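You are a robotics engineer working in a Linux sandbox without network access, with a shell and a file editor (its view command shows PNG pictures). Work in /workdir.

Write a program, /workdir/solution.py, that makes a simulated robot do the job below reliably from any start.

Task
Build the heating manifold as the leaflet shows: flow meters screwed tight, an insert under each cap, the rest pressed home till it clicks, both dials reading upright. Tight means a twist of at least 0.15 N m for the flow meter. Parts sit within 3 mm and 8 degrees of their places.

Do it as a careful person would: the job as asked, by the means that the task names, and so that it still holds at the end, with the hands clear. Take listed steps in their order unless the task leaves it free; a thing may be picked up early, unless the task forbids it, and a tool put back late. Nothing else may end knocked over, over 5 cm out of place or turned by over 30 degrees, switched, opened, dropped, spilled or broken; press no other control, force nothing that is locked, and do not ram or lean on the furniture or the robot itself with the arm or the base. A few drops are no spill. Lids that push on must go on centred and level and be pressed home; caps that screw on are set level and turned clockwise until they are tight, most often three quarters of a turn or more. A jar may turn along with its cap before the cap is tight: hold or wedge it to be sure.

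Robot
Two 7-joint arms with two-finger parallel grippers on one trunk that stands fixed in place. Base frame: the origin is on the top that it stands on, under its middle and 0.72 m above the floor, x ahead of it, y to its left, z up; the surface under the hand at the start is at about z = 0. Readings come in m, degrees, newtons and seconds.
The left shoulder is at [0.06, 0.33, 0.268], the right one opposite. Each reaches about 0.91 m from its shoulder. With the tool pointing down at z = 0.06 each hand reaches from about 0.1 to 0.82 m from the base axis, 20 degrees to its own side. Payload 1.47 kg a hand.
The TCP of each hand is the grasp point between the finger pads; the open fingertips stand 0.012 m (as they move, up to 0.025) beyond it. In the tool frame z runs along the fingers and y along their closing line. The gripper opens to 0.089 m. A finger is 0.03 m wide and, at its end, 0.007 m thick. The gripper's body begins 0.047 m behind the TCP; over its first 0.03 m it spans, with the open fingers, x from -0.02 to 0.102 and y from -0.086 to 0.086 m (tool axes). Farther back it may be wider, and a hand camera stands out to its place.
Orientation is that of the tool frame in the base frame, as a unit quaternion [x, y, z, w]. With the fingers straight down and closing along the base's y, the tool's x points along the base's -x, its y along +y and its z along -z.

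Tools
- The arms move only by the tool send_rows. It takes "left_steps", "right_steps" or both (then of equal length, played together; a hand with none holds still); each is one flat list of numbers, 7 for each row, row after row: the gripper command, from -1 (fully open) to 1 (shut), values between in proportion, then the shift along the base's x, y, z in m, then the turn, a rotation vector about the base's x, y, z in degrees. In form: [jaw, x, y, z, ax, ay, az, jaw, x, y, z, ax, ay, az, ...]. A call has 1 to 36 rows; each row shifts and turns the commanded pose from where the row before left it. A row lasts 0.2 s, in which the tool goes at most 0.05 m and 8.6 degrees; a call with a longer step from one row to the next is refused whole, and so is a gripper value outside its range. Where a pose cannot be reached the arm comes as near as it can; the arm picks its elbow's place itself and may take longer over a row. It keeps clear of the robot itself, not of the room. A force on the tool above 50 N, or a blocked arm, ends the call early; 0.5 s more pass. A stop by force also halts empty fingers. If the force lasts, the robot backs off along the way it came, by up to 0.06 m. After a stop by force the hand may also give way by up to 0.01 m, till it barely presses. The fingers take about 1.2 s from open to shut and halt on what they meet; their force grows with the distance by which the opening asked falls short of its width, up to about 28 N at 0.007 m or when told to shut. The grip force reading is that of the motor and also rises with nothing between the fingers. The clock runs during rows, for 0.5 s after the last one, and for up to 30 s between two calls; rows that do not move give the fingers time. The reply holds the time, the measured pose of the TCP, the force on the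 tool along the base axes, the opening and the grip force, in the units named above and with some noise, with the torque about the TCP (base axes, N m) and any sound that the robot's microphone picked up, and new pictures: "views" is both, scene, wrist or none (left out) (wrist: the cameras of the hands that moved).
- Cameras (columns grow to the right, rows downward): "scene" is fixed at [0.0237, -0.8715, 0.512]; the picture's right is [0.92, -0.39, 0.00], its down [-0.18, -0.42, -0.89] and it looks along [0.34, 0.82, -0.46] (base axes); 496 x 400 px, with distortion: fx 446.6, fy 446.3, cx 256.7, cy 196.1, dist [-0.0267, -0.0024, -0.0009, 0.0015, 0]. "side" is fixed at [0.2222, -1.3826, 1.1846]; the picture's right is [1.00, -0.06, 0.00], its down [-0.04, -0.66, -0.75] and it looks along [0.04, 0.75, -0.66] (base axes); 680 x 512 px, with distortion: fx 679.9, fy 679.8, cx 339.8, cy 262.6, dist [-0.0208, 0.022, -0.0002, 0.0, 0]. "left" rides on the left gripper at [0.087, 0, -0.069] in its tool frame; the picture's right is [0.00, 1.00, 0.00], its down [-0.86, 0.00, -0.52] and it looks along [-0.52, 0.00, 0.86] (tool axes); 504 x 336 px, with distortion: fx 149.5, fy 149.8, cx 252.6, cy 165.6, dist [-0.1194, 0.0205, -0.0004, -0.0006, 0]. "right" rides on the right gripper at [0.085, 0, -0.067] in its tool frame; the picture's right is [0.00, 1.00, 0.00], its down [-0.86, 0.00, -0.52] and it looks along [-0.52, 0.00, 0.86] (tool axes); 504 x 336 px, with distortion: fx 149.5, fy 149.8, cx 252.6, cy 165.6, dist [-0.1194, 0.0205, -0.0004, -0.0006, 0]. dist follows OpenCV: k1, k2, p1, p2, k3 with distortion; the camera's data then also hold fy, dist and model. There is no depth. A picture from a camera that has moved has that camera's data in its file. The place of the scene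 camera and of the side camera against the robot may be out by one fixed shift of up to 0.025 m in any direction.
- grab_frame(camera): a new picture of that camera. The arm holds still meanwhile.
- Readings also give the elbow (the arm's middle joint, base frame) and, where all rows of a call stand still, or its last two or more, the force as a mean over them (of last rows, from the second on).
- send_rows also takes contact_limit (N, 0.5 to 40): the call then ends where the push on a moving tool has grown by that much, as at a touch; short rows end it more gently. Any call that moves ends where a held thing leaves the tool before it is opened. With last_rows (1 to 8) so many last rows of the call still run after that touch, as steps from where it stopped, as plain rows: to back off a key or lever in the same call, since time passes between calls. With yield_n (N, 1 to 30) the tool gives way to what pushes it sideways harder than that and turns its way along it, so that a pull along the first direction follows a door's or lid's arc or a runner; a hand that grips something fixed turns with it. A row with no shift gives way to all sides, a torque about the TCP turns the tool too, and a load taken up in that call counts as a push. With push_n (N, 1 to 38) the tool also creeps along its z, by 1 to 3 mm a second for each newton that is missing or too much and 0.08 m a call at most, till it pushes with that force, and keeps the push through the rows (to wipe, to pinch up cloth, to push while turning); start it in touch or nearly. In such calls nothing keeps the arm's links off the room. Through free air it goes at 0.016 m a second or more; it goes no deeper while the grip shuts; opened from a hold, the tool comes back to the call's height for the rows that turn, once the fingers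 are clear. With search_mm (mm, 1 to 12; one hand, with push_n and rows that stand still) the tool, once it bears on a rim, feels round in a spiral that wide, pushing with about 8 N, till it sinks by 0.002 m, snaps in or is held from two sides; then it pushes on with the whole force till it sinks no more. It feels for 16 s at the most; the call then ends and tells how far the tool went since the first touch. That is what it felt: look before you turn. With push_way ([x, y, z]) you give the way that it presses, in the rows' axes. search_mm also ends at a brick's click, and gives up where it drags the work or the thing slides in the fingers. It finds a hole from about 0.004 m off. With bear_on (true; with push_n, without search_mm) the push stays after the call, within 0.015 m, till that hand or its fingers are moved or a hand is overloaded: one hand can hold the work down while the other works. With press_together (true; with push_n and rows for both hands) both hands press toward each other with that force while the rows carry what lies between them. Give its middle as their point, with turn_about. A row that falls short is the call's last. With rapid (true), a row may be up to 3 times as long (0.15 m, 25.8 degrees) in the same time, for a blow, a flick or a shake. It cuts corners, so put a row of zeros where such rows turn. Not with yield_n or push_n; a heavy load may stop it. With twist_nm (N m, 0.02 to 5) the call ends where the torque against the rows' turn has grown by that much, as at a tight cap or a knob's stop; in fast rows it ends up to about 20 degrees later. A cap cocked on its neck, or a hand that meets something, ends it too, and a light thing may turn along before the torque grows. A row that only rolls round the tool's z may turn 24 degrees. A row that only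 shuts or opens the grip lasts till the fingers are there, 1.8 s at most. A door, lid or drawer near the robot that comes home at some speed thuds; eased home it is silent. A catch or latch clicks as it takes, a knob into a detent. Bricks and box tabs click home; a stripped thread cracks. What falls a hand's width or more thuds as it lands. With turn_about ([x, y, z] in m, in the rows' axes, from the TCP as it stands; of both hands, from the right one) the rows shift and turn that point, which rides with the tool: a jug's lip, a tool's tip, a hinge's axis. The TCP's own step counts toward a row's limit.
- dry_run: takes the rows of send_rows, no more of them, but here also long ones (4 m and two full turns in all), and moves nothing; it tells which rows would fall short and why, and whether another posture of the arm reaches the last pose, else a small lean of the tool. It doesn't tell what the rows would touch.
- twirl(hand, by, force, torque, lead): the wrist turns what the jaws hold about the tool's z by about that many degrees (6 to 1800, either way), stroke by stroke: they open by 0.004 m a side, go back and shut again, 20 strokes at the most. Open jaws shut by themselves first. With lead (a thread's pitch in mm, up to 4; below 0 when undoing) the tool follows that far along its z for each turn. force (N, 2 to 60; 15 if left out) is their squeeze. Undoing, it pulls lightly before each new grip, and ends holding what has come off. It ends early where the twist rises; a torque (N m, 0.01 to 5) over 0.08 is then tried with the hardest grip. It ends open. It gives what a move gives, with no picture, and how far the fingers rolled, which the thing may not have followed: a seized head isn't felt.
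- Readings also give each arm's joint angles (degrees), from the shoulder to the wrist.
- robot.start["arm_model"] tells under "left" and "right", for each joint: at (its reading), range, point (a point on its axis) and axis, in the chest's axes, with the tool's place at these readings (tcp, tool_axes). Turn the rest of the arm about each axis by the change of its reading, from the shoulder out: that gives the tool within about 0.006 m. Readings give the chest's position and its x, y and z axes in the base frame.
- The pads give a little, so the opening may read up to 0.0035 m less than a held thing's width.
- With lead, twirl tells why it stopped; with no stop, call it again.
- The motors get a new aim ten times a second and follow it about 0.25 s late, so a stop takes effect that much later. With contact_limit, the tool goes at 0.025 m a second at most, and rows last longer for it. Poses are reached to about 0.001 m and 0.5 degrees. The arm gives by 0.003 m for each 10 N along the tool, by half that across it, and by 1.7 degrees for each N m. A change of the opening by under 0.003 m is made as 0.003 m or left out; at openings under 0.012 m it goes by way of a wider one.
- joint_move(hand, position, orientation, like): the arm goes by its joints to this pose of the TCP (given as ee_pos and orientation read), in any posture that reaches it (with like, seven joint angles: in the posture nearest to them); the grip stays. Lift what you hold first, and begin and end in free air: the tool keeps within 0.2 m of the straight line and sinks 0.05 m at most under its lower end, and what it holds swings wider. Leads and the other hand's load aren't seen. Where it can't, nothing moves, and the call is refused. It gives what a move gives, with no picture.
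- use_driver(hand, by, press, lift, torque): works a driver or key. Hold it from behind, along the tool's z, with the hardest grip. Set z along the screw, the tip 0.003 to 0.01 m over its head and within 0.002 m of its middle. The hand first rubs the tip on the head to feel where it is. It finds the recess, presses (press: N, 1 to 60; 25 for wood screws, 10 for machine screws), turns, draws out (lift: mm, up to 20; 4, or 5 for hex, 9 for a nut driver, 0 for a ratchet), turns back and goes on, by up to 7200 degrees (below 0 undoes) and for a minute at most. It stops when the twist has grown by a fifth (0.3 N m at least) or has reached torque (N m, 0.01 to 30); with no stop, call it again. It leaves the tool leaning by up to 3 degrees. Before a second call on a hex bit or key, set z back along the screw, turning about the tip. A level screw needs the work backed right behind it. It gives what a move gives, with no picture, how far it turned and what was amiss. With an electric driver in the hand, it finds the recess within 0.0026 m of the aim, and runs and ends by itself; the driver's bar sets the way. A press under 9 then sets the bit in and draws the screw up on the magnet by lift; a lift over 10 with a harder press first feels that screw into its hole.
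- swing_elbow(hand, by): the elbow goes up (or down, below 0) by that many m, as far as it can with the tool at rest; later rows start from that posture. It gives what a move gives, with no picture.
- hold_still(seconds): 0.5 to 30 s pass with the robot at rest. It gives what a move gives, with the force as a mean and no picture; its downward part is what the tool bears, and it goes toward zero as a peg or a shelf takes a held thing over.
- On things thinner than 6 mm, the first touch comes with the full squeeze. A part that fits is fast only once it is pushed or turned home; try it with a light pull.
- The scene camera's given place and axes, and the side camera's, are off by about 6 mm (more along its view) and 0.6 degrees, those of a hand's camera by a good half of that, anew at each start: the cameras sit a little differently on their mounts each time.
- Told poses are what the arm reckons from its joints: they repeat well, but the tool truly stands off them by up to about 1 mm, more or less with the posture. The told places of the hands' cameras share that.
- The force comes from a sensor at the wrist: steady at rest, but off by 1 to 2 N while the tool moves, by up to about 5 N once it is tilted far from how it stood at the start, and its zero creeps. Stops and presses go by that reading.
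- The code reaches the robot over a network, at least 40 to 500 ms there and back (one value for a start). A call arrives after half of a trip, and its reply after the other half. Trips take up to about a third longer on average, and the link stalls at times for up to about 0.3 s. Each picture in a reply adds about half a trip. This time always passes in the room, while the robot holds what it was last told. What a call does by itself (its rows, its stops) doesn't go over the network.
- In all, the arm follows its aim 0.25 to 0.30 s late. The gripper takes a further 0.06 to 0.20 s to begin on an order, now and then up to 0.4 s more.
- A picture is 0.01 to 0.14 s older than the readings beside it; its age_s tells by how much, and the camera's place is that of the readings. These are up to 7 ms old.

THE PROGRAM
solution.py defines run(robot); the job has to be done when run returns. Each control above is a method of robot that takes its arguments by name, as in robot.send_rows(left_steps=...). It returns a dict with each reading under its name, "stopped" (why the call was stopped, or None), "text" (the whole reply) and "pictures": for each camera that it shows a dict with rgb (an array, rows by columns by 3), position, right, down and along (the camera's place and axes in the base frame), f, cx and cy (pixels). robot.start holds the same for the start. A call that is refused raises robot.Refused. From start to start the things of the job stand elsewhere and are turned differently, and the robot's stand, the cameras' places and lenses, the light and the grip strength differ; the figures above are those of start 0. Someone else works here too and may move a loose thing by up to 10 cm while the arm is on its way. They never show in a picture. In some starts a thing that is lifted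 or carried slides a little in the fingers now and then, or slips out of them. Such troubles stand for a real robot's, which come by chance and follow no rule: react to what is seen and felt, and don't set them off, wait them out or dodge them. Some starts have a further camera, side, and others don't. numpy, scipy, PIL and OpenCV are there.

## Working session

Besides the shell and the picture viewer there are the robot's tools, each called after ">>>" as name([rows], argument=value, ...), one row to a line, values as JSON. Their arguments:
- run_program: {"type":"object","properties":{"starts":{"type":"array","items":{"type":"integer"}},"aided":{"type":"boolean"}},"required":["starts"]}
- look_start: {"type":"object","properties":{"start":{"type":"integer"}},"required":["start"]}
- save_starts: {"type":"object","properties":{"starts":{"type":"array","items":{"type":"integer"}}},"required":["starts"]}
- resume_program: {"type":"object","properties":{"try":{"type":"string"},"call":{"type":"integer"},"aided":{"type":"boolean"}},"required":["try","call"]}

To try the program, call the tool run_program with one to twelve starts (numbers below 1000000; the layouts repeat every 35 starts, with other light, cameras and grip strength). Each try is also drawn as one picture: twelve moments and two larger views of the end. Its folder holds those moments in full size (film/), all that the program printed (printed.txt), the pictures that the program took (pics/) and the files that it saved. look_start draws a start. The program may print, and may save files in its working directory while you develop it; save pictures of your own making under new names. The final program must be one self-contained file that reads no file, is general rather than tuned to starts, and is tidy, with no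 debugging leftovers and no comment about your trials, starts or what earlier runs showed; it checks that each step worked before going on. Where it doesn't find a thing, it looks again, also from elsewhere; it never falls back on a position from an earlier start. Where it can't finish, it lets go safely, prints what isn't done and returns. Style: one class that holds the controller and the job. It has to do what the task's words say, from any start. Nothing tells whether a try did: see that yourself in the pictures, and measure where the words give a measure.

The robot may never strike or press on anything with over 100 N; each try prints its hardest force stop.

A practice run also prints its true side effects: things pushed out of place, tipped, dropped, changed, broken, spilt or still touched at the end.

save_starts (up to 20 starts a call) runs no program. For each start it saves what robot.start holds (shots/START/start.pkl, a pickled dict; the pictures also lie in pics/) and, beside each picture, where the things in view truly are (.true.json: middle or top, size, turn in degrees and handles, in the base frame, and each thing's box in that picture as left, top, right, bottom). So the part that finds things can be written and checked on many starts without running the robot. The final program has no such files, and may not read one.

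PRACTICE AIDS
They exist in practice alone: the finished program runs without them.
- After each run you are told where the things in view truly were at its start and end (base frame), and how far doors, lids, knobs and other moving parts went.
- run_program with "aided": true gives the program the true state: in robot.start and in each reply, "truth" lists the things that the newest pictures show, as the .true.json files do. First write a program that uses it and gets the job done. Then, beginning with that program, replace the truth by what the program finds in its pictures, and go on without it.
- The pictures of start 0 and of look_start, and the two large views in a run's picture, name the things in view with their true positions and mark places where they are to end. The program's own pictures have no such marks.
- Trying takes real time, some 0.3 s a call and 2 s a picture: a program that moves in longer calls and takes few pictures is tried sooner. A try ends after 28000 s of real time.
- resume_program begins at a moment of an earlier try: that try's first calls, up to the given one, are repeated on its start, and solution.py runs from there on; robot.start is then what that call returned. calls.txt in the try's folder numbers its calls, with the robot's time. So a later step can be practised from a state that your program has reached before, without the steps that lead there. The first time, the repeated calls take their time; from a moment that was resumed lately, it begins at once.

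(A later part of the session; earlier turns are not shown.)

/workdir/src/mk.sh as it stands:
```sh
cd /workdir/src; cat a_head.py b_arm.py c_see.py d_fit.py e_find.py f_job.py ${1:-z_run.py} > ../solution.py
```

```bash
cd /workdir/src; cat f_job.py
```

```text
    # ---------------------------------------------------------------- planning grasps

    def grasp(self, kind, yaw, lean=0, offset=0.0):
        """The tool's pose on an upright part, with the part's axis this far along the fingers' width."""
        data = KINDS[kind]
        pose = self.pose(yaw=yaw, pitch=180 + lean)
        tip = self.fingertip(data.width)
        pose[:3, 3] = -pose[:3, :3] @ (offset, 0, tip - 0.006)
        return self.shifted(pose, UP * (data.tip - self.apply(pose, [(x, 0, tip) for x in (-FINGER_HALF, FINGER_HALF)])[:, 2].min()))

    def station(self, hand, pose, width, room, load, least_lift):
        """How an arm gets straight down to a pose from free air above it, and at what cost; None where it can't."""
        tool = self.tool_balls(width)
        placed = self.moved_balls(pose, tool)
        shaft = [placed[FINGER_BALLS:] + (0, 0, lift, 0.008) for lift in np.arange(0.04, 0.21 - pose[2, 3], 0.04)]
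        gaps = self.gaps(room, np.concatenate([placed] + shaft)).min(0)
        if gaps.min() < 0.0005:
            return None
        crowding = ((np.maximum(0.008 - gaps, 0) / 0.001) ** 2).sum()
        hover = self.free_above(pose, np.r_[tool, load], room, least_lift)
        joints, cost = self.postures(hand, pose)
        options = []
        for flipped in (False, True):
            family = np.flatnonzero((np.abs(joints[:, 4]) > 90) == flipped)
            if not len(family):
                continue
            best = family[cost[family].argmin()]
            above = self.posture_near(hand, hover, joints[best])
            if above is None or np.abs(above - joints[best]).max() > 45:
                continue
            balls = self.arm_balls(hand, [joints[best], above])
            gap = min(self.gaps(room, balls[:, :12], False).min(), self.gaps(room, balls[:, 12:]).min())
            if gap > 0.008:
                effort = cost[best] + 1000 * max(0.03 - gap, 0) + 0.3 * np.abs(above - joints[best]).max()
                options.append(Record(hand=hand, pose=pose, hover=hover, joints=above, width=width, cost=crowding + effort))
        return min(options, key=lambda option: option.cost, default=None)

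    def free_above(self, pose, balls, room, least_lift):
        """The lowest pose straight above this one at which the gripper is well clear of everything."""
        for lift in np.arange(least_lift, 0.13, 0.01):
            if self.gaps(room, self.moved_balls(self.shifted(pose, lift * UP), balls), False)[:, :-3].min() > 0.012:
                break
        return self.shifted(pose, lift * UP)

    def place_options(self, hand, job, part, hold):
        """The stations at which a hand that holds a part like this can seat it."""
        data, room = KINDS[job.kind], self.room(hand, part)
        turns = (0,) if job.kind in KEYED else range(0, 360, 15)
        start = self.yaw(job.seat @ np.linalg.inv(hold)) if len(turns) > 1 else 0
        poses = [job.seat @ self.pose(yaw=turn - start) @ np.linalg.inv(hold) for turn in turns]
        stations = [self.station(hand, pose, data.width + 0.009, room, self.part_balls(part, hold), job.travel + 0.02)
                    for pose in poses]
        return [self.burden(station, job.failures) for station in stations if station]

    def burden(self, station, failures):
        """Makes a station dearer for each like one that has failed."""
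        for hand, pose in failures:
            if hand == station.hand:
                station.cost += 15 + 60 * (pose[:3, 2] @ station.pose[:3, 2] > 0.99) * (pose[:3, 0] @ station.pose[:3, 0] > 0.5) \
                    + 300 * self.alike(pose, station.pose, 0.02, 10)
        return station

    def plan_pick(self, job, parts):
        """The best grasp on one of these parts, among those that can also seat it."""
        data = KINDS[job.kind]
        styles = [(1.5 * abs(lean) + 4000 * abs(offset), lean, offset) for lean in range(-data.lean, data.lean + 1, 15)
                  for offset in (0, -0.005, 0.005, -0.009, 0.009)]
        best, places = None, {}
        for price, lean, offset in sorted(styles):
            for part, hand in product(parts, MIRROR):
                if best and price > best.cost - 25:
                    return best
                if np.linalg.norm(part.pose[:2, 3] - SHOULDER[:2] * (1, MIRROR[hand])) > 0.72 + 0.004 * abs(lean):
                    continue
                room = self.room(hand, part)
                keyed = job.kind == 'handle'
                stand = part.pose if keyed else self.pose(*part.pose[:3, 3])
                for yaw in (-90, 90) if keyed else range(0, 360, 15):
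                    pose = stand @ self.grasp(job.kind, yaw, lean, offset)
                    station = self.station(hand, pose, data.width + 0.012, room, np.zeros((0, 4)), 0.055)
                    if station is None:
                        station = self.station(hand, pose, data.width + 0.007, room, np.zeros((0, 4)), 0.055)
                        if station is None:
                            continue
                        station.cost += 60
                    there = self.alike(self.tool(hand), station.hover, 0.015, 8)
                    self.burden(station, part.failures).cost += price + 25 * (hand != self.active) + (0 if there else 15) \
                        + 0.05 * np.linalg.norm(station.joints - self.joints(hand))
                    if best and station.cost > best.cost:
                        continue
                    key = (hand, lean, offset, (id(part), yaw) if job.kind in KEYED else None)
                    if key not in places:
                        places[key] = self.place_options(hand, job, part, np.linalg.inv(pose) @ part.pose)
                    station.cost += min((place.cost + 0.05 * np.linalg.norm(place.joints - station.joints)
                                         for place in places[key]), default=np.inf)
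                    if station.cost < (best.cost if best else np.inf):
                        best = Record(**vars(station), part=part, there=there)
                        best.style = (yaw, lean, offset)  #D
        return best

    def way_out(self, hand, part):
        """The least sideways shift after which a gripped part rises clear of the manifold."""
        columns = np.array(self.columns(self.steel_shape(), self.manifold))
        outline = self.apply(part.pose, np.concatenate([piece.points for piece in part.shape])) + 0.009 * UP
        room, tool = self.room(hand, part), self.moved_balls(self.tool(hand), self.tool_balls(self.opening(hand)))
        for distance in np.arange(0, 0.03, 0.002):
            shifts = distance * self.turn(2, np.arange(0, 360, 15))[:, :, 0]
            gaps = [self.column_gaps(columns, outline + shift).min() for shift in shifts]
            for i in np.argsort(gaps)[::-1]:
                if gaps[i] > 0.002 and self.gaps(room, tool + (*shifts[i][:2], 0.002, 0)).min() > -0.001:
                    return shifts[i]
        return np.zeros(3)

    # ---------------------------------------------------------------- the job

    def survey(self):
        """Finds the manifold, calibrates both hand cameras on it and lists the jobs in the leaflet's order."""
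        views = [self.make_view(hand, self.robot.start['pictures'][hand]) for hand in MIRROR]
        for view in views:
            self.note_bench(view)
        self.manifold, score = self.spot_manifold(views)
        views = []
        for hand in MIRROR:
            self.set_jaws(hand, FULL_OPENING)
            own = []
            for y, height in ((-0.22, 0.2), (-0.05, 0.17), (0.05, 0.18), (0.22, 0.2)):
                own += filter(None, [self.look_at(hand, self.apply(self.manifold, (0, y, 0)), height, own[-2:])])
            views += own
        for view in views:
            self.note_bench(view)
        share, count = self.calibrate(views)
        self.log('calibrated', share, count, self.manifold[:2, 3], self.yaw(self.manifold), self.mount)  #D
        for view in views:
            self.notice(view)
        places = [('flow meter', 'red', BAR, y) for y in PORTS]
        places += [(kind, colour, -BAR, y) for kind, colour in (('valve insert', None), ('cap', 'blue')) for y in PORTS]
        places += [('air vent', None, x, VENT_SOCKET) for x in (BAR, -BAR)]
        places += [(kind, colour, x, y) for kind, y in (('thermometer', DIAL_SOCKET), ('handle', SPINDLE))
                   for colour, x in (('red', BAR), ('blue', -BAR))]
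        self.jobs = [Record(kind=kind, colour=colour, seat=self.manifold @ self.pose(x, y, KINDS[kind].seat), done=False,
                            travel=KINDS[kind].mouth - KINDS[kind].seat, failures=[], fitting=True) for kind, colour, x, y in places]

    def search(self, job):
        """Looks over the bench until all the parts that this job and its like still need are found."""
        needed = sum(not other.done for other in self.jobs if (other.kind, other.colour) == (job.kind, job.colour))
        side = 1 if job.kind in ('flow meter', 'valve insert') else -1
        spots = [(-0.04, 0.38 * side), (-0.14, 0.27 * side), (0.09, 0.3 * side), (-0.1, 0.46 * side), (0.07, 0.46 * side),
                 (-0.15, 0.1), (0, 0.1), (-0.15, -0.1), (0, -0.1), (0.12, 0), (-0.1, -0.35 * side), (0.07, -0.35 * side)]
        for x, y in spots:
            if len(self.loose(job)) >= needed:
                return
            self.look_around(self.apply(self.manifold, (x, y, 0)))

    def look_around(self, spot):
        """Looks at a spot with the hand that gets there best."""
        def awkward(hand):
            reach = np.linalg.norm(spot[:2] - SHOULDER[:2] * (1, MIRROR[hand]))
            return max(reach - 0.6, 0.2 - reach, 0) + 0.02 * (hand != self.active)

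        for hand in sorted(MIRROR, key=awkward):
            view = self.look_at(hand, spot)
            if view:
                self.notice(view)
                return

    def holds(self, hand, kind):
        return -0.005 < self.opening(hand) - KINDS[kind].width < 0.003

    def approach(self, job):
        """Brings a hand above a part for the job and measures the part from there; gives the grasp's plan."""
        plan = self.plan_pick(job, self.loose(job))
        for _ in range(4):
            if plan is None:
                return None
            hand, part = plan.hand, plan.part
            self.log('plan', hand, part.kind, part.pose[:3, 3], plan.style, round(plan.cost), plan.joints)  #D
            self.take_over(hand)
            self.set_jaws(hand, plan.width)
            if self.travel(hand, plan.joints, plan.hover):
                view = self.take_view(hand)
                self.notice(view)
                self.check(part, 'hover')  #D
                if part.view is view:
                    width, plan = plan.width, self.plan_pick(job, [part])
                    if plan and plan.there and plan.width == width:
                        return plan
                    continue
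            part.failures.append((hand, plan.pose))
            plan = self.plan_pick(job, self.loose(job))
        return None

    def fetch(self, job):
        """Picks up a part for the job, and tells whether a hand holds it."""
        plan = self.approach(job)
        if plan is None:
            return False
        hand, part = plan.hand, plan.part
        above = self.shifted(plan.pose, UP * (self.tool(hand)[2, 3] - plan.pose[2, 3]))
        seen = None
        self.log('dry', self.robot.dry_run(**{hand + '_steps': [self.jaw[hand], 0, 0, float(plan.pose[2, 3] - above[2, 3]), 0, 0, 0]}))  #D
        if self.glide(hand, [above, plan.pose], 0.005, contact_limit=6):
            seen = self.measure(self.take_view(hand), part.kind, part.colour, part.pose, self.cover())
        if seen:
            self.log('low', (seen.pose - part.pose)[:3, 3] @ plan.pose[:3, :3] * 1000, seen.share, seen.count, self.yaw(seen.pose))  #D
            self.check(seen, 'low')  #D
        if seen and np.linalg.norm(seen.pose[:2, 3] - part.pose[:2, 3]) < 0.004:
            self.set_jaws(hand, 0)
            if self.holds(hand, part.kind):
                part.hold = np.linalg.inv(self.tool(hand)) @ part.pose
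                part.hold[1, 3] = 0
                part.origin = self.tool(hand)
                aside = self.shifted(part.origin, self.way_out(hand, part) + 0.002 * UP)
                self.held = part
                self.glide(hand, [aside, self.free_above(aside, self.carried_balls(hand), self.room(hand), 0.04)], 0.012)
                return True
            self.set_jaws(hand, plan.width)
        part.failures.append((hand, plan.pose))
        self.glide(hand, [above], 0.012)
        self.notice(self.take_view(hand))
        return False

    def check_hold(self, hand):
        """Measures how the part sits in the fingers now."""
        part, view = self.held, self.take_view(hand)
        pivot = self.pose(z=self.fingertip(self.opening(hand)) - 0.006)

        def hold_of(n):
            return pivot @ self.pose(n[0], n[1], n[2], 0, n[3]) @ np.linalg.inv(pivot) @ part.hold

        numbers, share, count = self.fit([view], part.shape, lambda n: view.tool @ hold_of(n), (0.003, 0.001, 0.003, 3.0),
                                         None, (6, 4, 3, 2, 1.5, 1.5))
        self.log('hold', numbers * (1000, 1000, 1000, 1), share, count)  #D
        self.check(Record(kind=part.kind, pose=view.tool @ part.hold), 'held')  #D
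        if part.kind == 'thermometer':
            turn = self.dial_turn(view, view.tool @ hold_of(numbers))
            self.log('dial', turn)  #D
            part.hold = part.hold @ self.pose(yaw=turn)

    def install(self, job):
        """Carries the held part to its place and seats it; tells whether it sits."""
        hand, part, data = self.active, self.held, KINDS[job.kind]
        options = self.place_options(hand, job, part, part.hold)
        if not options or not self.holds(hand, part.kind):
            return False
        plan = min(options, key=lambda place: place.cost + 0.05 * np.linalg.norm(place.joints - self.joints(hand)))
        self.log('place', job.kind, job.seat[:3, 3], round(plan.cost), plan.joints)  #D
        if not self.travel(hand, plan.joints, plan.hover):
            job.failures.append((hand, plan.pose))
            return False
        self.check_hold(hand)
        if not self.holds(hand, part.kind):
            return False
        seat = job.seat
        if job.kind not in KEYED:
            seat = self.pose(*seat[:3, 3], self.yaw(self.tool(hand) @ part.hold))
        home = seat @ np.linalg.inv(part.hold)
        mouth = self.shifted(home, UP * (job.travel + 0.004))
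        self.glide(hand, [self.shifted(mouth, 0.012 * UP), mouth], 0.005, contact_limit=6)
        if not job.fitting:
            self.glide(hand, [self.shifted(home, -0.002 * UP)], 0.002, contact_limit=4)
            self.set_jaws(hand, plan.width)
            self.held, part.pose = None, seat
            self.glide(hand, [plan.hover, self.shifted(plan.hover, 0.03 * UP)])
            return True
        reply = self.rows(hand, np.zeros((2, 6)), push_n=data.push, search_mm=3, push_way=[0, 0, -1])
        part.pose = self.tool(hand) @ part.hold
        depth = part.pose[2, 3] - data.seat
        self.log('pressed', (part.pose - seat)[:3, 3] * 1000, reply.get('heard'))  #D
        if job.kind == 'flow meter':
            seated = depth < 0.009
        else:
            seated = depth < 0.0025 and (job.kind == 'valve insert' or 'snap' in str(reply.get('heard')))
        if not seated:
            job.failures.append((hand, plan.pose))
            self.glide(hand, [plan.hover], 0.012)
            return False
        self.set_jaws(hand, plan.width)
        self.held, part.fitted = None, True
        if job.kind == 'flow meter':
            self.tighten(hand, part)
        part.pose = seat
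        self.glide(hand, [self.free_above(self.tool(hand), self.carried_balls(hand), self.room(hand), 0.055)])
        seen = self.measure(self.take_view(hand), part.kind, part.colour, seat, self.cover(part))
        self.log('fitted', seen and ((seen.pose - seat)[:3, 3] * 1000, seen.share, seen.count, self.yaw(seen.pose)))  #D
        self.check(part, 'fitted')  #D
        return True

    def tighten(self, hand, part):
        """Screws in the flow meter between the open fingers, and tells whether it came tight."""
        centred = self.pose(*part.pose[:3, 3]) @ self.grasp(part.kind, self.yaw(self.tool(hand)))
        self.glide(hand, [centred], 0.005)
        for _ in range(4):
            reply = self.call('twirl', hand=hand, by=1800, torque=TIGHT, lead=1.5)
            self.jaw[hand] = 1 - 2 * self.opening(hand) / FULL_OPENING
            if reply['stopped']:
                break
        return 'twist' in str(reply['stopped'])

    def room_when_fitted(self, job):
        """The parts as they will stand when a job's turn has come."""
        earlier = self.jobs[:next(i for i, other in enumerate(self.jobs) if other is job)]
        return [part for part in self.loose() if part.kind == job.kind] + [
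            Record(kind=other.kind, colour=other.colour, shape=self.shape(other.kind, other.colour), pose=other.seat, fitted=True)
            for other in earlier]

    def free_spot(self, part):
        """A job that lays a part down on a free piece of the bench, near where it is."""
        room = self.room(self.active, part)
        spots = self.apply(self.manifold, self.plane(np.arange(-0.08, 0.09, 0.02), np.arange(-0.5, -0.26, 0.02), 0).reshape(-1, 3))
        gaps = np.minimum(self.column_gaps(np.r_[room.columns, BASES], spots).min(1), self.leaflet_gaps(spots))
        x, y, _ = spots[np.argmax(np.minimum(gaps, 0.07) - 0.1 * np.linalg.norm(spots - part.pose[:3, 3], axis=1))]
        return Record(kind=part.kind, colour=part.colour, seat=self.pose(x, y), travel=0.002, failures=[], fitting=False)

    def make_room(self):
        """Lays aside each handle that the parts fitted before it would hem in."""
        for job in self.jobs[-2:]:
            self.search(job)
            present, self.parts = self.parts, self.room_when_fitted(job)
            plan = self.plan_pick(job, self.loose(job))
            self.parts = present
            if self.loose(job) and (plan is None or plan.cost > 220):
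                self.log('ASIDE', job.colour, plan and plan.cost)  #D
                aside = self.free_spot(self.loose(job)[0])
                if self.plan_pick(aside, self.loose(job)):
                    self.carry_out(aside)

    def carry_out(self, job):
        for _ in range(6):
            if self.held is None:
                self.search(job)
                if not self.fetch(job):
                    continue
            if self.install(job):
                return True
            if not self.holds(self.active, job.kind):
                self.log('LOST', job.kind)  #D
                self.take_view(self.active)  #D
                self.forget(self.held)
                self.held = None
        return False

    def run(self):
        self.survey()
        for job in self.jobs:
            if job is self.jobs[0] or job is self.jobs[12]:
                self.make_room()
            self.log('JOB', job.kind, job.colour)  #D
            job.done = self.carry_out(job)
            if not job.done:
                print('Not done:', job.kind, job.colour)
                if self.held:
                    break
        self.travel(self.active, PARKED)
```

```bash
cd /workdir/src; sh mk.sh; cd ..; python3 -c "import solution"; wc solution.py
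```

```text
 1200  7710 67495 solution.py
```

>>> run_program(starts=[0,10,3,26], aided=true)

```text
start 0: the program ran to its end; ended at 1084 s after 332 calls; force stops 0; side effects: none; picture: runs/013_start0/film.png
truly, at the start (base frame, m): valve insert middle [0.213, 0.435, 0.024], turned -80.0 degrees; valve insert middle [0.222, 0.381, 0.024], turned -80.0 degrees; valve insert middle [0.232, 0.327, 0.024], turned -80.0 degrees; valve insert middle [0.242, 0.273, 0.024], turned -80.0 degrees; flow meter middle [0.272, 0.446, 0.044], turned -80.0 degrees; blue valve cap middle [0.121, -0.211, 0.015], turned -55.0 degrees; flow meter middle [0.281, 0.392, 0.044], turned -80.0 degrees; blue valve cap middle [0.168, -0.277, 0.015], turned -72.0 degrees; flow meter middle [0.291, 0.338, 0.044], turned -80.0 degrees; blue valve cap middle [0.373, -0.331, 0.015], turned -66.0 degrees; flow meter middle [0.301, 0.284, 0.044], turned -80.0 degrees; blue valve cap middle [0.318, -0.218, 0.015], turned -97.0 degrees; air vent middle [0.355, -0.408, 0.043], turned -92.0 degrees; red thermometer middle [0.293, -0.406, 0.023], turned -92.0 degrees; red handle middle [0.446, -0.265, 0.01], turned -82.0 degrees; air vent middle [0.353, -0.48, 0.043], turned -92.0 degrees
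truly, at the end (base frame, m): valve insert middle [0.258, -0.07, 0.083], turned -169.0 degrees; valve insert middle [0.258, 0.04, 0.083], turned -154.0 degrees; valve insert middle [0.258, -0.015, 0.083], turned -137.0 degrees; valve insert middle [0.258, -0.125, 0.083], turned -123.0 degrees; flow meter middle [0.388, -0.07, 0.097], turned -174.0 degrees; blue valve cap middle [0.258, 0.04, 0.09], turned -53.0 degrees; flow meter middle [0.388, 0.04, 0.097], turned -151.0 degrees; blue valve cap middle [0.258, -0.015, 0.09], turned -149.0 degrees; flow meter middle [0.388, -0.015, 0.097], turned -94.0 degrees; blue valve cap middle [0.258, -0.07, 0.09], turned -70.0 degrees; flow meter middle [0.388, -0.125, 0.097], turned -121.0 degrees; blue valve cap middle [0.258, -0.125, 0.09], turned -94.0 degrees; air vent middle [0.388, -0.188, 0.094], turned -62.0 degrees; red thermometer middle [0.388, 0.102, 0.082], turned -92.0 degrees; red handle middle [0.388, 0.165, 0.081], turned -90.0 degrees; air vent middle [0.258, -0.188, 0.094], turned -16.0 degrees

start 10: the program crashed; ended at 1197 s after 436 calls; force stops 0; side effects: manifold dial blue is still touched; picture: runs/013_start10/film.png
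truly, at the start (base frame, m): valve insert middle [0.254, 0.372, 0.024], turned -75.0 degrees; valve insert middle [0.268, 0.319, 0.024], turned -75.0 degrees; valve insert middle [0.283, 0.266, 0.024], turned -75.0 degrees; valve insert middle [0.297, 0.213, 0.024], turned -75.0 degrees; flow meter middle [0.311, 0.388, 0.044], turned -75.0 degrees; blue valve cap middle [0.119, -0.163, 0.015], turned -69.0 degrees; flow meter middle [0.326, 0.335, 0.044], turned -75.0 degrees; blue valve cap middle [0.208, -0.182, 0.015], turned -107.0 degrees; flow meter middle [0.34, 0.282, 0.044], turned -75.0 degrees; blue valve cap middle [0.26, -0.311, 0.015], turned -107.0 degrees; flow meter middle [0.355, 0.229, 0.044], turned -75.0 degrees; blue valve cap middle [0.282, -0.195, 0.015], turned -103.0 degrees; air vent middle [0.254, -0.378, 0.043], turned -75.0 degrees; red thermometer middle [0.194, -0.394, 0.023], turned -75.0 degrees; red handle middle [0.482, -0.236, 0.01], turned -105.0 degrees; air vent middle [0.272, -0.448, 0.043], turned -75.0 degrees
truly, at the end (base frame, m): valve insert middle [0.258, -0.075, 0.083], turned 133.0 degrees; valve insert middle [0.258, -0.02, 0.083], turned -136.0 degrees; valve insert middle [0.258, 0.035, 0.083], turned 180.0 degrees; valve insert middle [0.292, 0.21, 0.024], turned -72.0 degrees; flow meter middle [0.388, 0.035, 0.097], turned -118.0 degrees; blue valve cap middle [0.258, 0.09, 0.09], turned -173.0 degrees; flow meter middle [0.388, -0.02, 0.097], turned -117.0 degrees; blue valve cap middle [0.258, -0.02, 0.09], turned -77.0 degrees; flow meter middle [0.388, -0.075, 0.097], turned -119.0 degrees; blue valve cap middle [0.258, 0.035, 0.09], turned -107.0 degrees; flow meter middle [0.388, 0.09, 0.097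], turned -106.0 degrees; blue valve cap middle [0.258, -0.075, 0.09], turned -103.0 degrees; air vent middle [0.258, -0.138, 0.094], turned -14.0 degrees; red thermometer middle [0.388, 0.152, 0.082], turned -91.0 degrees; red handle middle [0.482, -0.236, 0.01], turned -105.0 degrees; air vent middle [0.388, -0.138, 0.094], turned -89.0 degrees
Not done: valve insert None
Traceback (most recent call last):
  File "solution.py", line 1200, in run
    ManifoldBuilder(robot).run()
    ~~~~~~~~~~~~~~~~~~~~~~~~~~^^
  File "solution.py", line 1173, in run
    job.done = self.carry_out(job)
               ~~~~~~~~~~~~~~^^^^^
  File "solution.py", line 1158, in carry_out
    if self.install(job):
       ~~~~~~~~~~~~^^^^^
  File "solution.py", line 1083, in install
    self.glide(hand, [self.shifted(mouth, 0.012 * UP), mouth], 0.005, contact_limit=6)
    ~~~~~~~~~~^^^^^^^^^^^^^^^^^^^^^^^^^^^^^^^^^^^^^^^^^^^^^^^^^^^^^^^^^^^^^^^^^^^^^^^^
  File "solution.py", line 369, in glide
    reply = self.rows(hand, steps, **options)
  File "solution.py", line 355, in rows
    return self.call('send_rows', **{hand + '_steps': flat}, **options)
           ~~~~~~~~~^^^^^^^^^^^^^^^^^^^^^^^^^^^^^^^^^^^^^^^^^^^^^^^^^^^
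  File "solution.py", line 348, in call
    reply = getattr(self.robot, control)(**arguments)
Refused: row 1 steps farther than a row can; nothing moved

start 3: the program crashed; ended at 881 s after 310 calls; force stops 0; side effects: manifold dial blue is still touched; picture: runs/013_start3/film.png
truly, at the start (base frame, m): valve insert middle [0.175, 0.675, 0.024], turned -83.0 degrees; valve insert middle [0.181, 0.621, 0.024], turned -83.0 degrees; valve insert middle [0.188, 0.566, 0.024], turned -83.0 degrees; valve insert middle [0.194, 0.511, 0.024], turned -83.0 degrees; flow meter middle [0.234, 0.682, 0.044], turned -83.0 degrees; blue valve cap middle [0.174, -0.057, 0.015], turned -57.0 degrees; flow meter middle [0.241, 0.628, 0.044], turned -83.0 degrees; blue valve cap middle [0.191, 0.038, 0.015], turned -61.0 degrees; flow meter middle [0.247, 0.573, 0.044], turned -83.0 degrees; blue valve cap middle [0.31, -0.096, 0.015], turned -94.0 degrees; flow meter middle [0.254, 0.519, 0.044], turned -83.0 degrees; blue valve cap middle [0.285, -0.011, 0.015], turned -88.0 degrees; air vent middle [0.335, -0.173, 0.043], turned -99.0 degrees; red thermometer middle [0.274, -0.163, 0.023], turned -99.0 degrees; red handle middle [0.358, -0.036, 0.01], turned -78.0 degrees; air vent middle [0.323, -0.244, 0.043], turned -99.0 degrees
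truly, at the end (base frame, m): valve insert middle [0.258, 0.29, 0.083], turned -143.0 degrees; valve insert middle [0.258, 0.235, 0.083], turned -174.0 degrees; valve insert middle [0.258, 0.125, 0.083], turned 173.0 degrees; flow meter middle [0.388, 0.235, 0.097], turned -142.0 degrees; blue valve cap middle [0.258, 0.18, 0.09], turned -43.0 degrees; flow meter middle [0.388, 0.125, 0.097], turned -171.0 degrees; blue valve cap middle [0.258, 0.235, 0.09], turned -1.0 degrees; flow meter middle [0.388, 0.18, 0.097], turned -170.0 degrees; blue valve cap middle [0.258, 0.29, 0.09], turned -65.0 degrees; flow meter middle [0.388, 0.29, 0.097], turned -141.0 degrees; blue valve cap middle [0.258, 0.125, 0.09], turned -73.0 degrees; air vent middle [0.388, 0.062, 0.094], turned -84.0 degrees; red thermometer middle [0.388, 0.352, 0.082], turned -92.0 degrees; red handle middle [0.358, -0.036, 0.01], turned -78.0 degrees; air vent middle [0.258, 0.062, 0.094], turned -54.0 degrees; blue thermometer middle [0.258, 0.352, 0.122], turned -87.0 degrees
Traceback (most recent call last):
  File "solution.py", line 1200, in run
    ManifoldBuilder(robot).run()
    ~~~~~~~~~~~~~~~~~~~~~~~~~~^^
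  File "solution.py", line 1173, in run
    job.done = self.carry_out(job)
               ~~~~~~~~~~~~~~^^^^^
  File "solution.py", line 1158, in carry_out
    if self.install(job):
       ~~~~~~~~~~~~^^^^^
  File "solution.py", line 1083, in install
    self.glide(hand, [self.shifted(mouth, 0.012 * UP), mouth], 0.005, contact_limit=6)
    ~~~~~~~~~~^^^^^^^^^^^^^^^^^^^^^^^^^^^^^^^^^^^^^^^^^^^^^^^^^^^^^^^^^^^^^^^^^^^^^^^^
  File "solution.py", line 369, in glide
    reply = self.rows(hand, steps, **options)
  File "solution.py", line 355, in rows
    return self.call('send_rows', **{hand + '_steps': flat}, **options)
           ~~~~~~~~~^^^^^^^^^^^^^^^^^^^^^^^^^^^^^^^^^^^^^^^^^^^^^^^^^^^
  File "solution.py", line 348, in call
    reply = getattr(self.robot, control)(**arguments)
Refused: row 1 steps farther than a row can; nothing moved

start 26: the program ran to its end; ended at 1120 s after 419 calls; force stops 0; side effects: none; picture: runs/013_start26/film.png
truly, at the start (base frame, m): valve insert middle [0.227, 0.21, 0.024], turned -127.0 degrees; valve insert middle [0.194, 0.166, 0.024], turned -127.0 degrees; valve insert middle [0.161, 0.122, 0.024], turned -127.0 degrees; valve insert middle [0.128, 0.078, 0.024], turned -127.0 degrees; flow meter middle [0.275, 0.175, 0.044], turned -127.0 degrees; blue valve cap middle [0.15, -0.408, 0.015], turned -60.0 degrees; flow meter middle [0.242, 0.13, 0.044], turned -127.0 degrees; blue valve cap middle [0.212, -0.358, 0.015], turned -79.0 degrees; flow meter middle [0.209, 0.086, 0.044], turned -127.0 degrees; blue valve cap middle [0.362, -0.39, 0.015], turned -85.0 degrees; flow meter middle [0.176, 0.042, 0.044], turned -127.0 degrees; blue valve cap middle [0.253, -0.426, 0.015], turned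 -81.0 degrees; air vent middle [0.276, -0.546, 0.043], turned -84.0 degrees; red thermometer middle [0.214, -0.552, 0.023], turned -84.0 degrees; red handle middle [0.364, -0.488, 0.01], turned -87.0 degrees; air vent middle [0.283, -0.617, 0.043], turned -84.0 degrees
truly, at the end (base frame, m): valve insert middle [0.258, -0.165, 0.083], turned -155.0 degrees; valve insert middle [0.258, -0.11, 0.083], turned -171.0 degrees; valve insert middle [0.258, -0.22, 0.083], turned -171.0 degrees; valve insert middle [0.258, -0.275, 0.083], turned -171.0 degrees; flow meter middle [0.388, -0.11, 0.097], turned -172.0 degrees; blue valve cap middle [0.258, -0.165, 0.09], turned 30.0 degrees; flow meter middle [0.388, -0.165, 0.097], turned -154.0 degrees; blue valve cap middle [0.258, -0.11, 0.09], turned -52.0 degrees; flow meter middle [0.388, -0.22, 0.097], turned 179.0 degrees; blue valve cap middle [0.258, -0.22, 0.09], turned -41.0 degrees; flow meter middle [0.388, -0.275, 0.097], turned -111.0 degrees; blue valve cap middle [0.258, -0.275, 0.09], turned -51.0 degrees; air vent middle [0.258, -0.338, 0.094], turned -38.0 degrees; red thermometer middle [0.388, -0.048, 0.082], turned -91.0 degrees; red handle middle [0.388, 0.015, 0.081], turned -90.0 degrees; air vent middle [0.388, -0.338, 0.094], turned -25.0 degrees
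```

```bash
cd /workdir/runs; grep -v '^[0-9.]*     \|view' 013_start0/log.txt | cut -c1-220 | head -190
```

```text
42.1 calibrated 0.77 1928 [ 0.3235 -0.0418] 0.08 {'right': array([-0.0022, -0.0008, -0.0105, -0.0027, -0.0015, -0.0036]), 'left': array([ 0.0023, -0.0008,  0.0009, -0.0002, -0.0016, -0.0019])}
42.1 new thermometer blue [ 0.2912 -0.4792  0.006 ] 0.74 57
42.1 new air vent None [ 0.3537 -0.4078  0.014 ] 0.97 31
42.1 new cap blue [ 0.3182 -0.2191  0.    ] 0.86 37
42.1 new handle blue [ 0.3981 -0.2535  0.    ] 0.89 35
42.1 new handle red [ 0.4467 -0.2654  0.    ] 0.96 27
42.1 new cap blue [ 0.1687 -0.2776  0.    ] 0.71 49
42.1 new cap blue [ 0.3731 -0.3324  0.    ] 0.84 32
42.1 new handle blue [ 0.1316 -0.2125  0.    ] 0.79 19
42.1 new flow meter red [0.2816 0.3921 0.012 ] 1.0 39
42.1 new flow meter red [0.2916 0.3381 0.012 ] 1.0 31
42.1 new valve insert None [0.2426 0.2724 0.006 ] 1.0 27
42.1 new flow meter red [0.3016 0.2836 0.012 ] 0.96 27
42.1 new valve insert None [0.2323 0.3268 0.006 ] 0.96 23
42.1 new thermometer red [ 0.2939 -0.4057  0.006 ] 0.95 99
42.1 gone cap blue [ 0.3182 -0.2191  0.    ]
42.1 new cap blue [ 0.3188 -0.2164  0.    ] 0.85 60
42.1 new flow meter red [0.2718 0.4447 0.012 ] 0.69 16
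42.1 JOB flow meter red
42.1 plan left flow meter [0.3016 0.2836 0.012 ] (135, 0, 0) 38 [ 11.  -36.5  -0.  169.9   0.5  46.6 -34.5]
51.4 new valve insert None [0.2222 0.3824 0.006 ] 0.7 20
51.4 truth hover flow meter err [-0.1832  0.6574  0.    ] yaw -90.0 -80.0 tilt 0
51.4 dry {'stopped': None, 'text': 'every row is in reach', 'every row is in reach': '', 'truth': [{'name': 'valve insert', 'centre': [0.213, 0.435, 0.024], 'size': [0.022, 0.022, 0.035], 'yaw': -80.0, 'tilt': 0, 'foot_t
56.5 low [ 0.4574  0.2308 -0.    ] 0.9 50 -0.0
56.5 truth low flow meter err [-0.023   0.1707  0.    ] yaw -90.0 -80.0 tilt 0
61.0 place flow meter [ 0.3886 -0.1243  0.065 ] 2 [ 54.1  22.4  -0.  102.6   0.4  55.1 -36. ]
65.1 hold [0.1109 0.4757 0.0572 0.5931] 0.94 18
65.1 truth held flow meter err [ 0.1  1.6 -0. ] yaw -134.9 -125.0 tilt 0
71.1 pressed [0.  0.5 4.7] None
163.4 fitted (array([-0.5609,  0.6426,  0.    ]), np.float64(0.8888888888888888), 36, np.float64(-44.891318748299796))
163.4 truth fitted flow meter err [0.6411 0.7496 0.    ] yaw -134.9 -121.0 tilt 0
163.4 JOB flow meter red
163.4 plan left flow meter [0.2718 0.4447 0.012 ] (150, 0, 0) 45 [-28.4 -38.1  -0.  170.8   0.1  47.3 -58.5]
168.5 truth hover flow meter err [-0.3795  0.7298  0.    ] yaw -90.0 -80.0 tilt 0
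168.5 dry {'stopped': None, 'text': 'every row is in reach', 'every row is in reach': '', 'truth': [{'name': 'valve insert', 'centre': [0.213, 0.435, 0.024], 'size': [0.022, 0.022, 0.035], 'yaw': -80.0, 'tilt': 0, 'foot_
173.4 low [-0.164   0.0897  0.    ] 0.8 50 -0.0
173.4 truth low flow meter err [-0.5664  0.7341  0.    ] yaw -90.0 -80.0 tilt 0
177.9 place flow meter [ 0.3886 -0.0693  0.065 ] 1 [ 50.8  14.9  -0.  113.2  -0.4  52.3 -54. ]
180.7 hold [-1.5 -0.   0.3 -0.2] 1.0 20
180.7 truth held flow meter err [-0.1798 -0.4231  0.0005] yaw -164.9 -155.0 tilt 0
195.8 pressed [0.  0.3 4.5] None
289.5 fitted (array([-0.85  ,  0.9202,  0.    ]), np.float64(1.0), 35, np.float64(-74.93539211657497))
289.5 truth fitted flow meter err [0.5676 0.7496 0.    ] yaw -164.9 -174.0 tilt 0
289.5 JOB flow meter red
289.5 plan right flow meter [0.2915 0.3385 0.012 ] (255, 0, 0) 59 [70.1 60.3  0.  44.4  1.1 75.3 -4.5]
300.2 new valve insert None [0.2132 0.4354 0.006 ] 0.84 37
300.2 truth hover flow meter err [ 0.928  -0.0475  0.    ] yaw -90.0 -80.0 tilt 0
300.2 dry {'stopped': None, 'text': 'every row is in reach', 'every row is in reach': '', 'truth': [{'name': 'valve insert', 'centre': [0.213, 0.435, 0.024], 'size': [0.022, 0.022, 0.035], 'yaw': -80.0, 'tilt': 0, 'foot_
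305.2 low [-0.2631 -0.2404  0.    ] 0.89 47 -0.0
305.2 truth low flow meter err [ 0.6278 -0.2394  0.    ] yaw -90.0 -80.0 tilt 0
309.7 place flow meter [ 0.3885 -0.0143  0.065 ] 2 [ 43.8   3.8   0.  128.1   0.5  47.9 -16.5]
314.0 hold [ 1.7 -0.  -0.9  0.7] 0.83 18
314.0 truth held flow meter err [-0.4592 -0.624   0.3998] yaw -105.2 -95.0 tilt 0
319.9 pressed [-0.3 -0.7  4.8] None
411.6 fitted (array([-0.3178, -0.8666,  0.    ]), np.float64(0.8529411764705882), 34, np.float64(-15.197293404489692))
411.6 truth fitted flow meter err [0.494  0.7495 0.    ] yaw -105.2 -94.0 tilt 0
411.6 JOB flow meter red
411.6 plan left flow meter [0.2812 0.391  0.012 ] (180, 0, -0.009) 106 [-14.8 -39.   -0.  171.2   0.2  47.7 -15. ]
420.7 gone valve insert None [0.2229 0.3812 0.006 ]
420.7 truth hover flow meter err [1.2 0.5 0. ] yaw -90.0 -80.0 tilt 0
420.7 dry {'stopped': None, 'text': 'every row is in reach', 'every row is in reach': '', 'truth': [{'name': 'valve insert', 'centre': [0.213, 0.435, 0.024], 'size': [0.022, 0.022, 0.035], 'yaw': -80.0, 'tilt': 0, 'foot_
426.1 low [-0.2933 -0.3232  0.    ] 0.84 50 -0.0
426.1 truth low flow meter err [0.8625 0.8201 0.    ] yaw -90.0 -80.0 tilt 0
430.6 place flow meter [0.3884 0.0407 0.065 ] 2 [ 41.6   0.6  -0.  132.   -0.6  47.1 -18. ]
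435.2 hold [-0.9782 -0.0096 -0.6065  0.4495] 1.0 17
435.2 truth held flow meter err [ 0.6826 -0.5342  0.7014] yaw -149.9 -140.0 tilt 0
456.7 pressed [ 0.5 -2.1  5. ] None
551.9 fitted (array([-0.7781,  0.3782,  0.    ]), np.float64(0.9444444444444444), 36, np.float64(-59.90219956557544))
551.9 truth fitted flow meter err [0.4204 0.7495 0.    ] yaw -149.9 -151.0 tilt 0
551.9 JOB valve insert None
554.7 new valve insert None [0.2221 0.3827 0.006 ] 0.95 21
554.7 plan left valve insert [0.2423 0.2732 0.006 ] (165, -15, 0) 92 [ 16.8 -33.6  -0.  166.2   0.5  62.4   1.5]
569.2 gone valve insert None [0.2317 0.3266 0.006 ]
569.2 truth hover valve insert err [ 0.3015  0.7947 -0.5   ] yaw -90.0 -80.0 tilt 0
569.2 dry {'stopped': None, 'text': 'every row is in reach', 'every row is in reach': '', 'truth': [{'name': 'valve insert', 'centre': [0.213, 0.435, 0.024], 'size': [0.022, 0.022, 0.035], 'yaw': -80.0, 'tilt': 0, 'foot_
576.6 low [ 0.5485 -0.014  -0.147 ] 0.92 39 -0.0
576.6 truth low valve insert err [ 0.8536  0.6612 -0.5   ] yaw -90.0 -80.0 tilt 0
581.1 place valve insert [ 0.2586 -0.1244  0.0655] 6 [65.4 21.9 -0.  99.4  2.3 73.7  4.5]
585.2 hold [-1.2 -1.   1.9  1.1] 0.68 22
585.2 truth held valve insert err [ 0.0882 -0.2919  0.7844] yaw -135.0 -125.0 tilt 0
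598.5 pressed [-0.1813 -0.1009 -0.1608] None
601.5 fitted None
601.5 truth fitted valve insert err [0.6412 0.5757 0.    ] yaw -135.0 -123.0 tilt 0
601.5 JOB valve insert None
604.9 new valve insert None [0.2323 0.3281 0.006 ] 0.78 18
604.9 plan left valve insert [0.2132 0.4354 0.006 ] (210, -15, 0) 93 [-33.4 -35.1  -0.  167.1  -0.9  63.   -3. ]
615.2 truth hover valve insert err [-0.7  1.  -0.5] yaw -90.0 -80.0 tilt 0
615.2 dry {'stopped': None, 'text': 'every row is in reach', 'every row is in reach': '', 'truth': [{'name': 'valve insert', 'centre': [0.213, 0.435, 0.024], 'size': [0.022, 0.022, 0.035], 'yaw': -80.0, 'tilt': 0, 'foot_
621.6 low [ 0.5975  0.085  -0.1601] 0.87 39 -0.0
621.6 truth low valve insert err [-0.1  1.2 -0.5] yaw -90.0 -80.0 tilt 0
626.2 place valve insert [ 0.2586 -0.0694  0.0655] 4 [ 63.3  12.8  -0.  112.4   0.6  69.7   3. ]
631.5 hold [ 0.2154 -0.5294  0.8836  0.0237] 0.43 21
631.5 truth held valve insert err [ 0.7871  0.6055 -0.3993] yaw -179.9 -170.0 tilt 0
644.8 pressed [ 0.2846 -0.6558 -0.6338] None
648.0 fitted None
648.0 truth fitted valve insert err [0.5677 0.5757 0.    ] yaw -179.9 -169.0 tilt 0
648.0 JOB valve insert None
648.0 plan left valve insert [0.2317 0.3268 0.006 ] (180, -15, 0) 96 [  0.9 -39.3  -0.  169.5   1.   64.9   0. ]
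658.5 truth hover valve insert err [ 0.7  1.2 -0.5] yaw -90.0 -80.0 tilt 0
658.5 dry {'stopped': None, 'text': 'every row is in reach', 'every row is in reach': '', 'truth': [{'name': 'valve insert', 'centre': [0.258, -0.07, 0.083], 'size': [0.022, 0.022, 0.035], 'yaw': -169.0, 'tilt': 0, 'foot
665.5 low [ 0.2228  0.5507 -0.0597] 0.79 38 -0.0
665.5 truth low valve insert err [ 0.8812  0.6588 -0.5   ] yaw -90.0 -80.0 tilt 0
670.1 place valve insert [ 0.2585 -0.0144  0.0655] 5 [ 60.1   4.4  -0.  123.3   0.1  67.4   0. ]
673.4 hold [-1.2 -0.5  1.   0.8] 0.47 17
673.4 truth held valve insert err [ 0.6413 -0.691   0.4157] yaw -150.0 -139.0 tilt 0
695.5 pressed [-0.2 -1.1 -0.5] None
699.1 fitted None
699.1 truth fitted valve insert err [0.4941 0.5756 0.    ] yaw -150.0 -137.0 tilt 0
699.1 JOB valve insert None
699.1 plan left valve insert [0.2225 0.383  0.006 ] (195, -15, 0) 97 [-17.4 -39.6  -0.  169.6  -1.1  65.   -1.5]
706.4 truth hover valve insert err [ 0.2  1.3 -0.5] yaw -90.0 -80.0 tilt 0
706.4 dry {'stopped': None, 'text': 'every row is in reach', 'every row is in reach': '', 'truth': [{'name': 'valve insert', 'centre': [0.258, -0.07, 0.083], 'size': [0.022, 0.022, 0.035], 'yaw': -169.0, 'tilt': 0, 'foot
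712.7 low [ 1.4  0.6 -0.4] 0.79 39 -0.0
712.7 truth low valve insert err [ 1.8  1.1 -0.5] yaw -90.0 -80.0 tilt 0
717.2 place valve insert [0.2584 0.0406 0.0655] 5 [ 56.3  -4.2  -0.  133.2  -1.3  65.9  -3. ]
720.0 hold [-0.5 -0.9  1.4  0.1] 0.64 22
720.0 truth held valve insert err [-0.1291  0.3369 -0.188 ] yaw -165.0 -155.0 tilt 0
731.8 pressed [ 0.3518 -0.0971 -0.7987] None
734.9 fitted None
734.9 truth fitted valve insert err [0.4205 0.5756 0.    ] yaw -165.0 -154.0 tilt 0
734.9 JOB cap blue
734.9 plan left cap [ 0.3188 -0.2164  0.    ] (165, 0, 0) 25 [64.6 34.6 -0.  92.9  0.2 52.6 49.5]
741.4 truth hover blue valve cap err [0.9846 0.5866 0.    ] yaw -90.0 -97.0 tilt 0
741.4 dry {'stopped': None, 'text': 'every row is in reach', 'every row is in reach': '', 'truth': [{'name': 'valve insert', 'centre': [0.258, -0.07, 0.083], 'size': [0.022, 0.022, 0.035], 'yaw': -169.0, 'tilt': 0, 'foot
746.7 low [-0.2302 -0.0659  0.    ] 0.8 56 -0.0
746.7 truth low blue valve cap err [0.7793 0.7098 0.    ] yaw -90.0 -97.0 tilt 0
751.2 place cap [ 0.2586 -0.1244  0.075 ] 3 [ 66.7   9.9  -0.  118.1  -1.4  51.9  52.5]
754.6 hold [-0.6 -0.3  1.4 -2.4] 0.94 32
754.6 truth held blue valve cap err [0.309  0.5107 0.0991] yaw -89.9 -97.0 tilt 0
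765.4 pressed [ 0.3 -0.2 -4.5] snap
768.4 fitted (array([ 0.3334, -0.0517,  0.    ]), np.float64(0.95), 60, np.float64(0.11359950276523641))
768.4 truth fitted blue valve cap err [0.6412 0.5757 0.    ] yaw -89.9 -94.0 tilt 0
768.4 JOB cap blue
768.4 plan left cap [ 0.3742 -0.3301  0.    ] (120, 15, 0) 51 [64.9 49.3 -0.  71.9 -1.8 43.9  6. ]
774.6 new air vent None [ 0.3535 -0.4789  0.014 ] 0.97 88
774.6 truth hover blue valve cap err [1.1 0.1 0. ] yaw -90.0 -66.0 tilt 0
774.6 dry {'stopped': None, 'text': 'every row is in reach', 'every row is in reach': '', 'truth': [{'name': 'valve insert', 'centre': [0.258, -0.07, 0.083], 'size': [0.022, 0.022, 0.035], 'yaw': -169.0, 'tilt': 0, 'foot
780.5 low [-0.4495  0.299  -0.1205] 0.93 60 -0.0
780.5 truth low blue valve cap err [0.5927 0.3525 0.    ] yaw -90.0 -66.0 tilt 0
785.0 place cap [ 0.2586 -0.0694  0.075 ] 3 [ 63.9  -8.3  -0.  144.3  -2.6  28.8   6. ]
789.2 hold [-0.916   0.4483  0.8865 -0.5224] 1.0 34
789.2 truth held blue valve cap err [0.7069 0.9508 0.0905] yaw -90.1 -67.0 tilt 0
800.5 pressed [ 0.3 -1.6 -7.5] snap
803.7 fitted (array([-0.3956, -0.117 ,  0.    ]), np.float64(0.7142857142857143), 56, np.float64(-0.07174215959560876))
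803.7 truth fitted blue valve cap err [0.5677 0.5757 0.    ] yaw -90.1 -70.0 tilt 0
803.7 JOB cap blue
803.7 plan left cap [ 0.1687 -0.2776  0.    ] (180, -15, -0.005) 81 [74.3 40.4 -0.  82.6 16.2 62.1 66. ]
812.9 truth hover blue valve cap err [1.2 1.1 0. ] yaw -90.0 -72.0 tilt 0
812.9 dry {'stopped': None, 'text': 'every row is in reach', 'every row is in reach': '', 'truth': [{'name': 'valve insert', 'centre': [0.258, -0.07, 0.083], 'size': [0.022, 0.022, 0.035], 'yaw': -169.0, 'tilt': 0, 'foot
818.7 low [-0.7426 -0.5545  0.199 ] 0.75 60 -0.0
818.7 truth low blue valve cap err [0.5 1.7 0. ] yaw -90.0 -72.0 tilt 0
823.1 place cap [ 0.2585 -0.0144  0.075 ] 3 [ 62.3   4.5  -0.  122.2  -4.4  68.1 -10.5]
827.3 hold [-1.   0.1  0.6 -1.2] 0.97 31
827.3 truth held blue valve cap err [ 0.0696 -0.3306 -0.5067] yaw -165.0 -147.0 tilt 0
840.7 pressed [-0.2326 -0.6587 -0.6318] snap
843.9 fitted (array([-0.6565, -0.0849,  0.    ]), np.float64(0.9), 60, np.float64(-74.98608395828988))
843.9 truth fitted blue valve cap err [0.4941 0.5756 0.    ] yaw -165.0 -149.0 tilt 0
843.9 JOB cap blue
843.9 plan right cap [ 0.1221 -0.2107  0.    ] (240, -30, 0) 107 [ 61.2 -25.5   0.  165.5   0.1  69.9   1.5]
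855.2 truth hover blue valve cap err [ 0.2651 -0.326   0.    ] yaw -90.0 -55.0 tilt 0
855.2 dry {'stopped': None, 'text': 'every row is in reach', 'every row is in reach': '', 'truth': [{'name': 'valve insert', 'centre': [0.258, -0.07, 0.083], 'size': [0.022, 0.022, 0.035], 'yaw': -169.0, 'tilt': 0, 'foot
861.3 low [-0.5764 -0.2514  0.3328] 0.78 60 -0.0
861.3 truth low blue valve cap err [-0.2854 -0.7767  0.    ] yaw -90.0 -55.0 tilt 0
865.8 place cap [0.2584 0.0406 0.075 ] 2 [ 61.6  21.    0.  100.9   0.3  87.8   1.5]
869.9 hold [-0.3174  0.5218 -0.5509 -0.1722] 0.94 31
869.9 truth held blue valve cap err [-0.3396 -0.3449 -0.3808] yaw -90.1 -55.0 tilt 0
877.7 pressed [-0.8 -1.8 -2.9] snap
880.8 fitted (array([ 0.3403, -0.6939,  0.    ]), np.float64(0.8833333333333333), 60, np.float64(-0.11060479399421223))
880.8 truth fitted blue valve cap err [0.4205 0.5756 0.    ] yaw -90.1 -53.0 tilt 0
880.8 JOB air vent None
880.8 plan right air vent [ 0.3553 -0.4071  0.014 ] (165, 0, 0) 30 [-14.6 -22.2   0.  158.9   0.5  43.4   0. ]
888.8 truth hover air vent err [ 2.   0.1 -0.5] yaw -90.0 -92.0 tilt 0
888.8 dry {'stopped': None, 'text': 'every row is in reach', 'every row is in reach': '', 'truth': [{'name': 'valve insert', 'centre': [0.258, -0.07, 0.083], 'size': [0.022, 0.022, 0.035], 'yaw': -169.0, 'tilt': 0, 'foot
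894.6 low [-1.3 -0.1  0. ] 0.68 65 -0.0
894.6 truth low air vent err [ 0.8078  0.5498 -0.5   ] yaw -90.0 -92.0 tilt 0
898.9 place air vent [ 0.3887 -0.1868  0.0655] 2 [ 23.9 -14.2   0.  146.6  -0.2  47.9   9. ]
901.1 hold [-2.1 -0.4  0.8  0.8] 0.63 46
901.1 truth held air vent err [ 1.8  0.6 -0.5] yaw -60.4 -62.0 tilt 0
911.8 pressed [ 1.8 -0.2 -0.7] snap
915.0 fitted None
915.0 truth fitted air vent err [0.7 1.2 0. ] yaw -60.4 -62.0 tilt 0
915.0 JOB air vent None
915.0 plan right air vent [ 0.3544 -0.4795  0.014 ] (150, 0, 0) 32 [-26.9 -16.7   0.  154.3   0.1  42.4   3. ]
920.1 truth hover air vent err [ 2.4 -0.4 -0.5] yaw -90.0 -92.0 tilt 0
920.1 dry {'stopped': None, 'text': 'every row is in reach', 'every row is in reach': '', 'truth': [{'name': 'valve insert', 'centre': [0.258, -0.07, 0.083], 'size': [0.022, 0.022, 0.035], 'yaw': -169.0, 'tilt': 0, 'foot
925.1 low [-0.9319 -0.0219  0.    ] 0.82 65 -0.0
925.1 truth low air vent err [ 1.6  0.1 -0.5] yaw -90.0 -92.0 tilt 0
929.6 place air vent [ 0.2587 -0.1869  0.0655] 8 [ 35.9 -42.8   0.  166.8  -0.1  55.5  -9. ]
932.1 hold [-1.   0.2 -2.4 -6.8] 0.63 54
932.1 truth held air vent err [ 1.3  1.5 -0.1] yaw -15.0 -16.0 tilt 1
```

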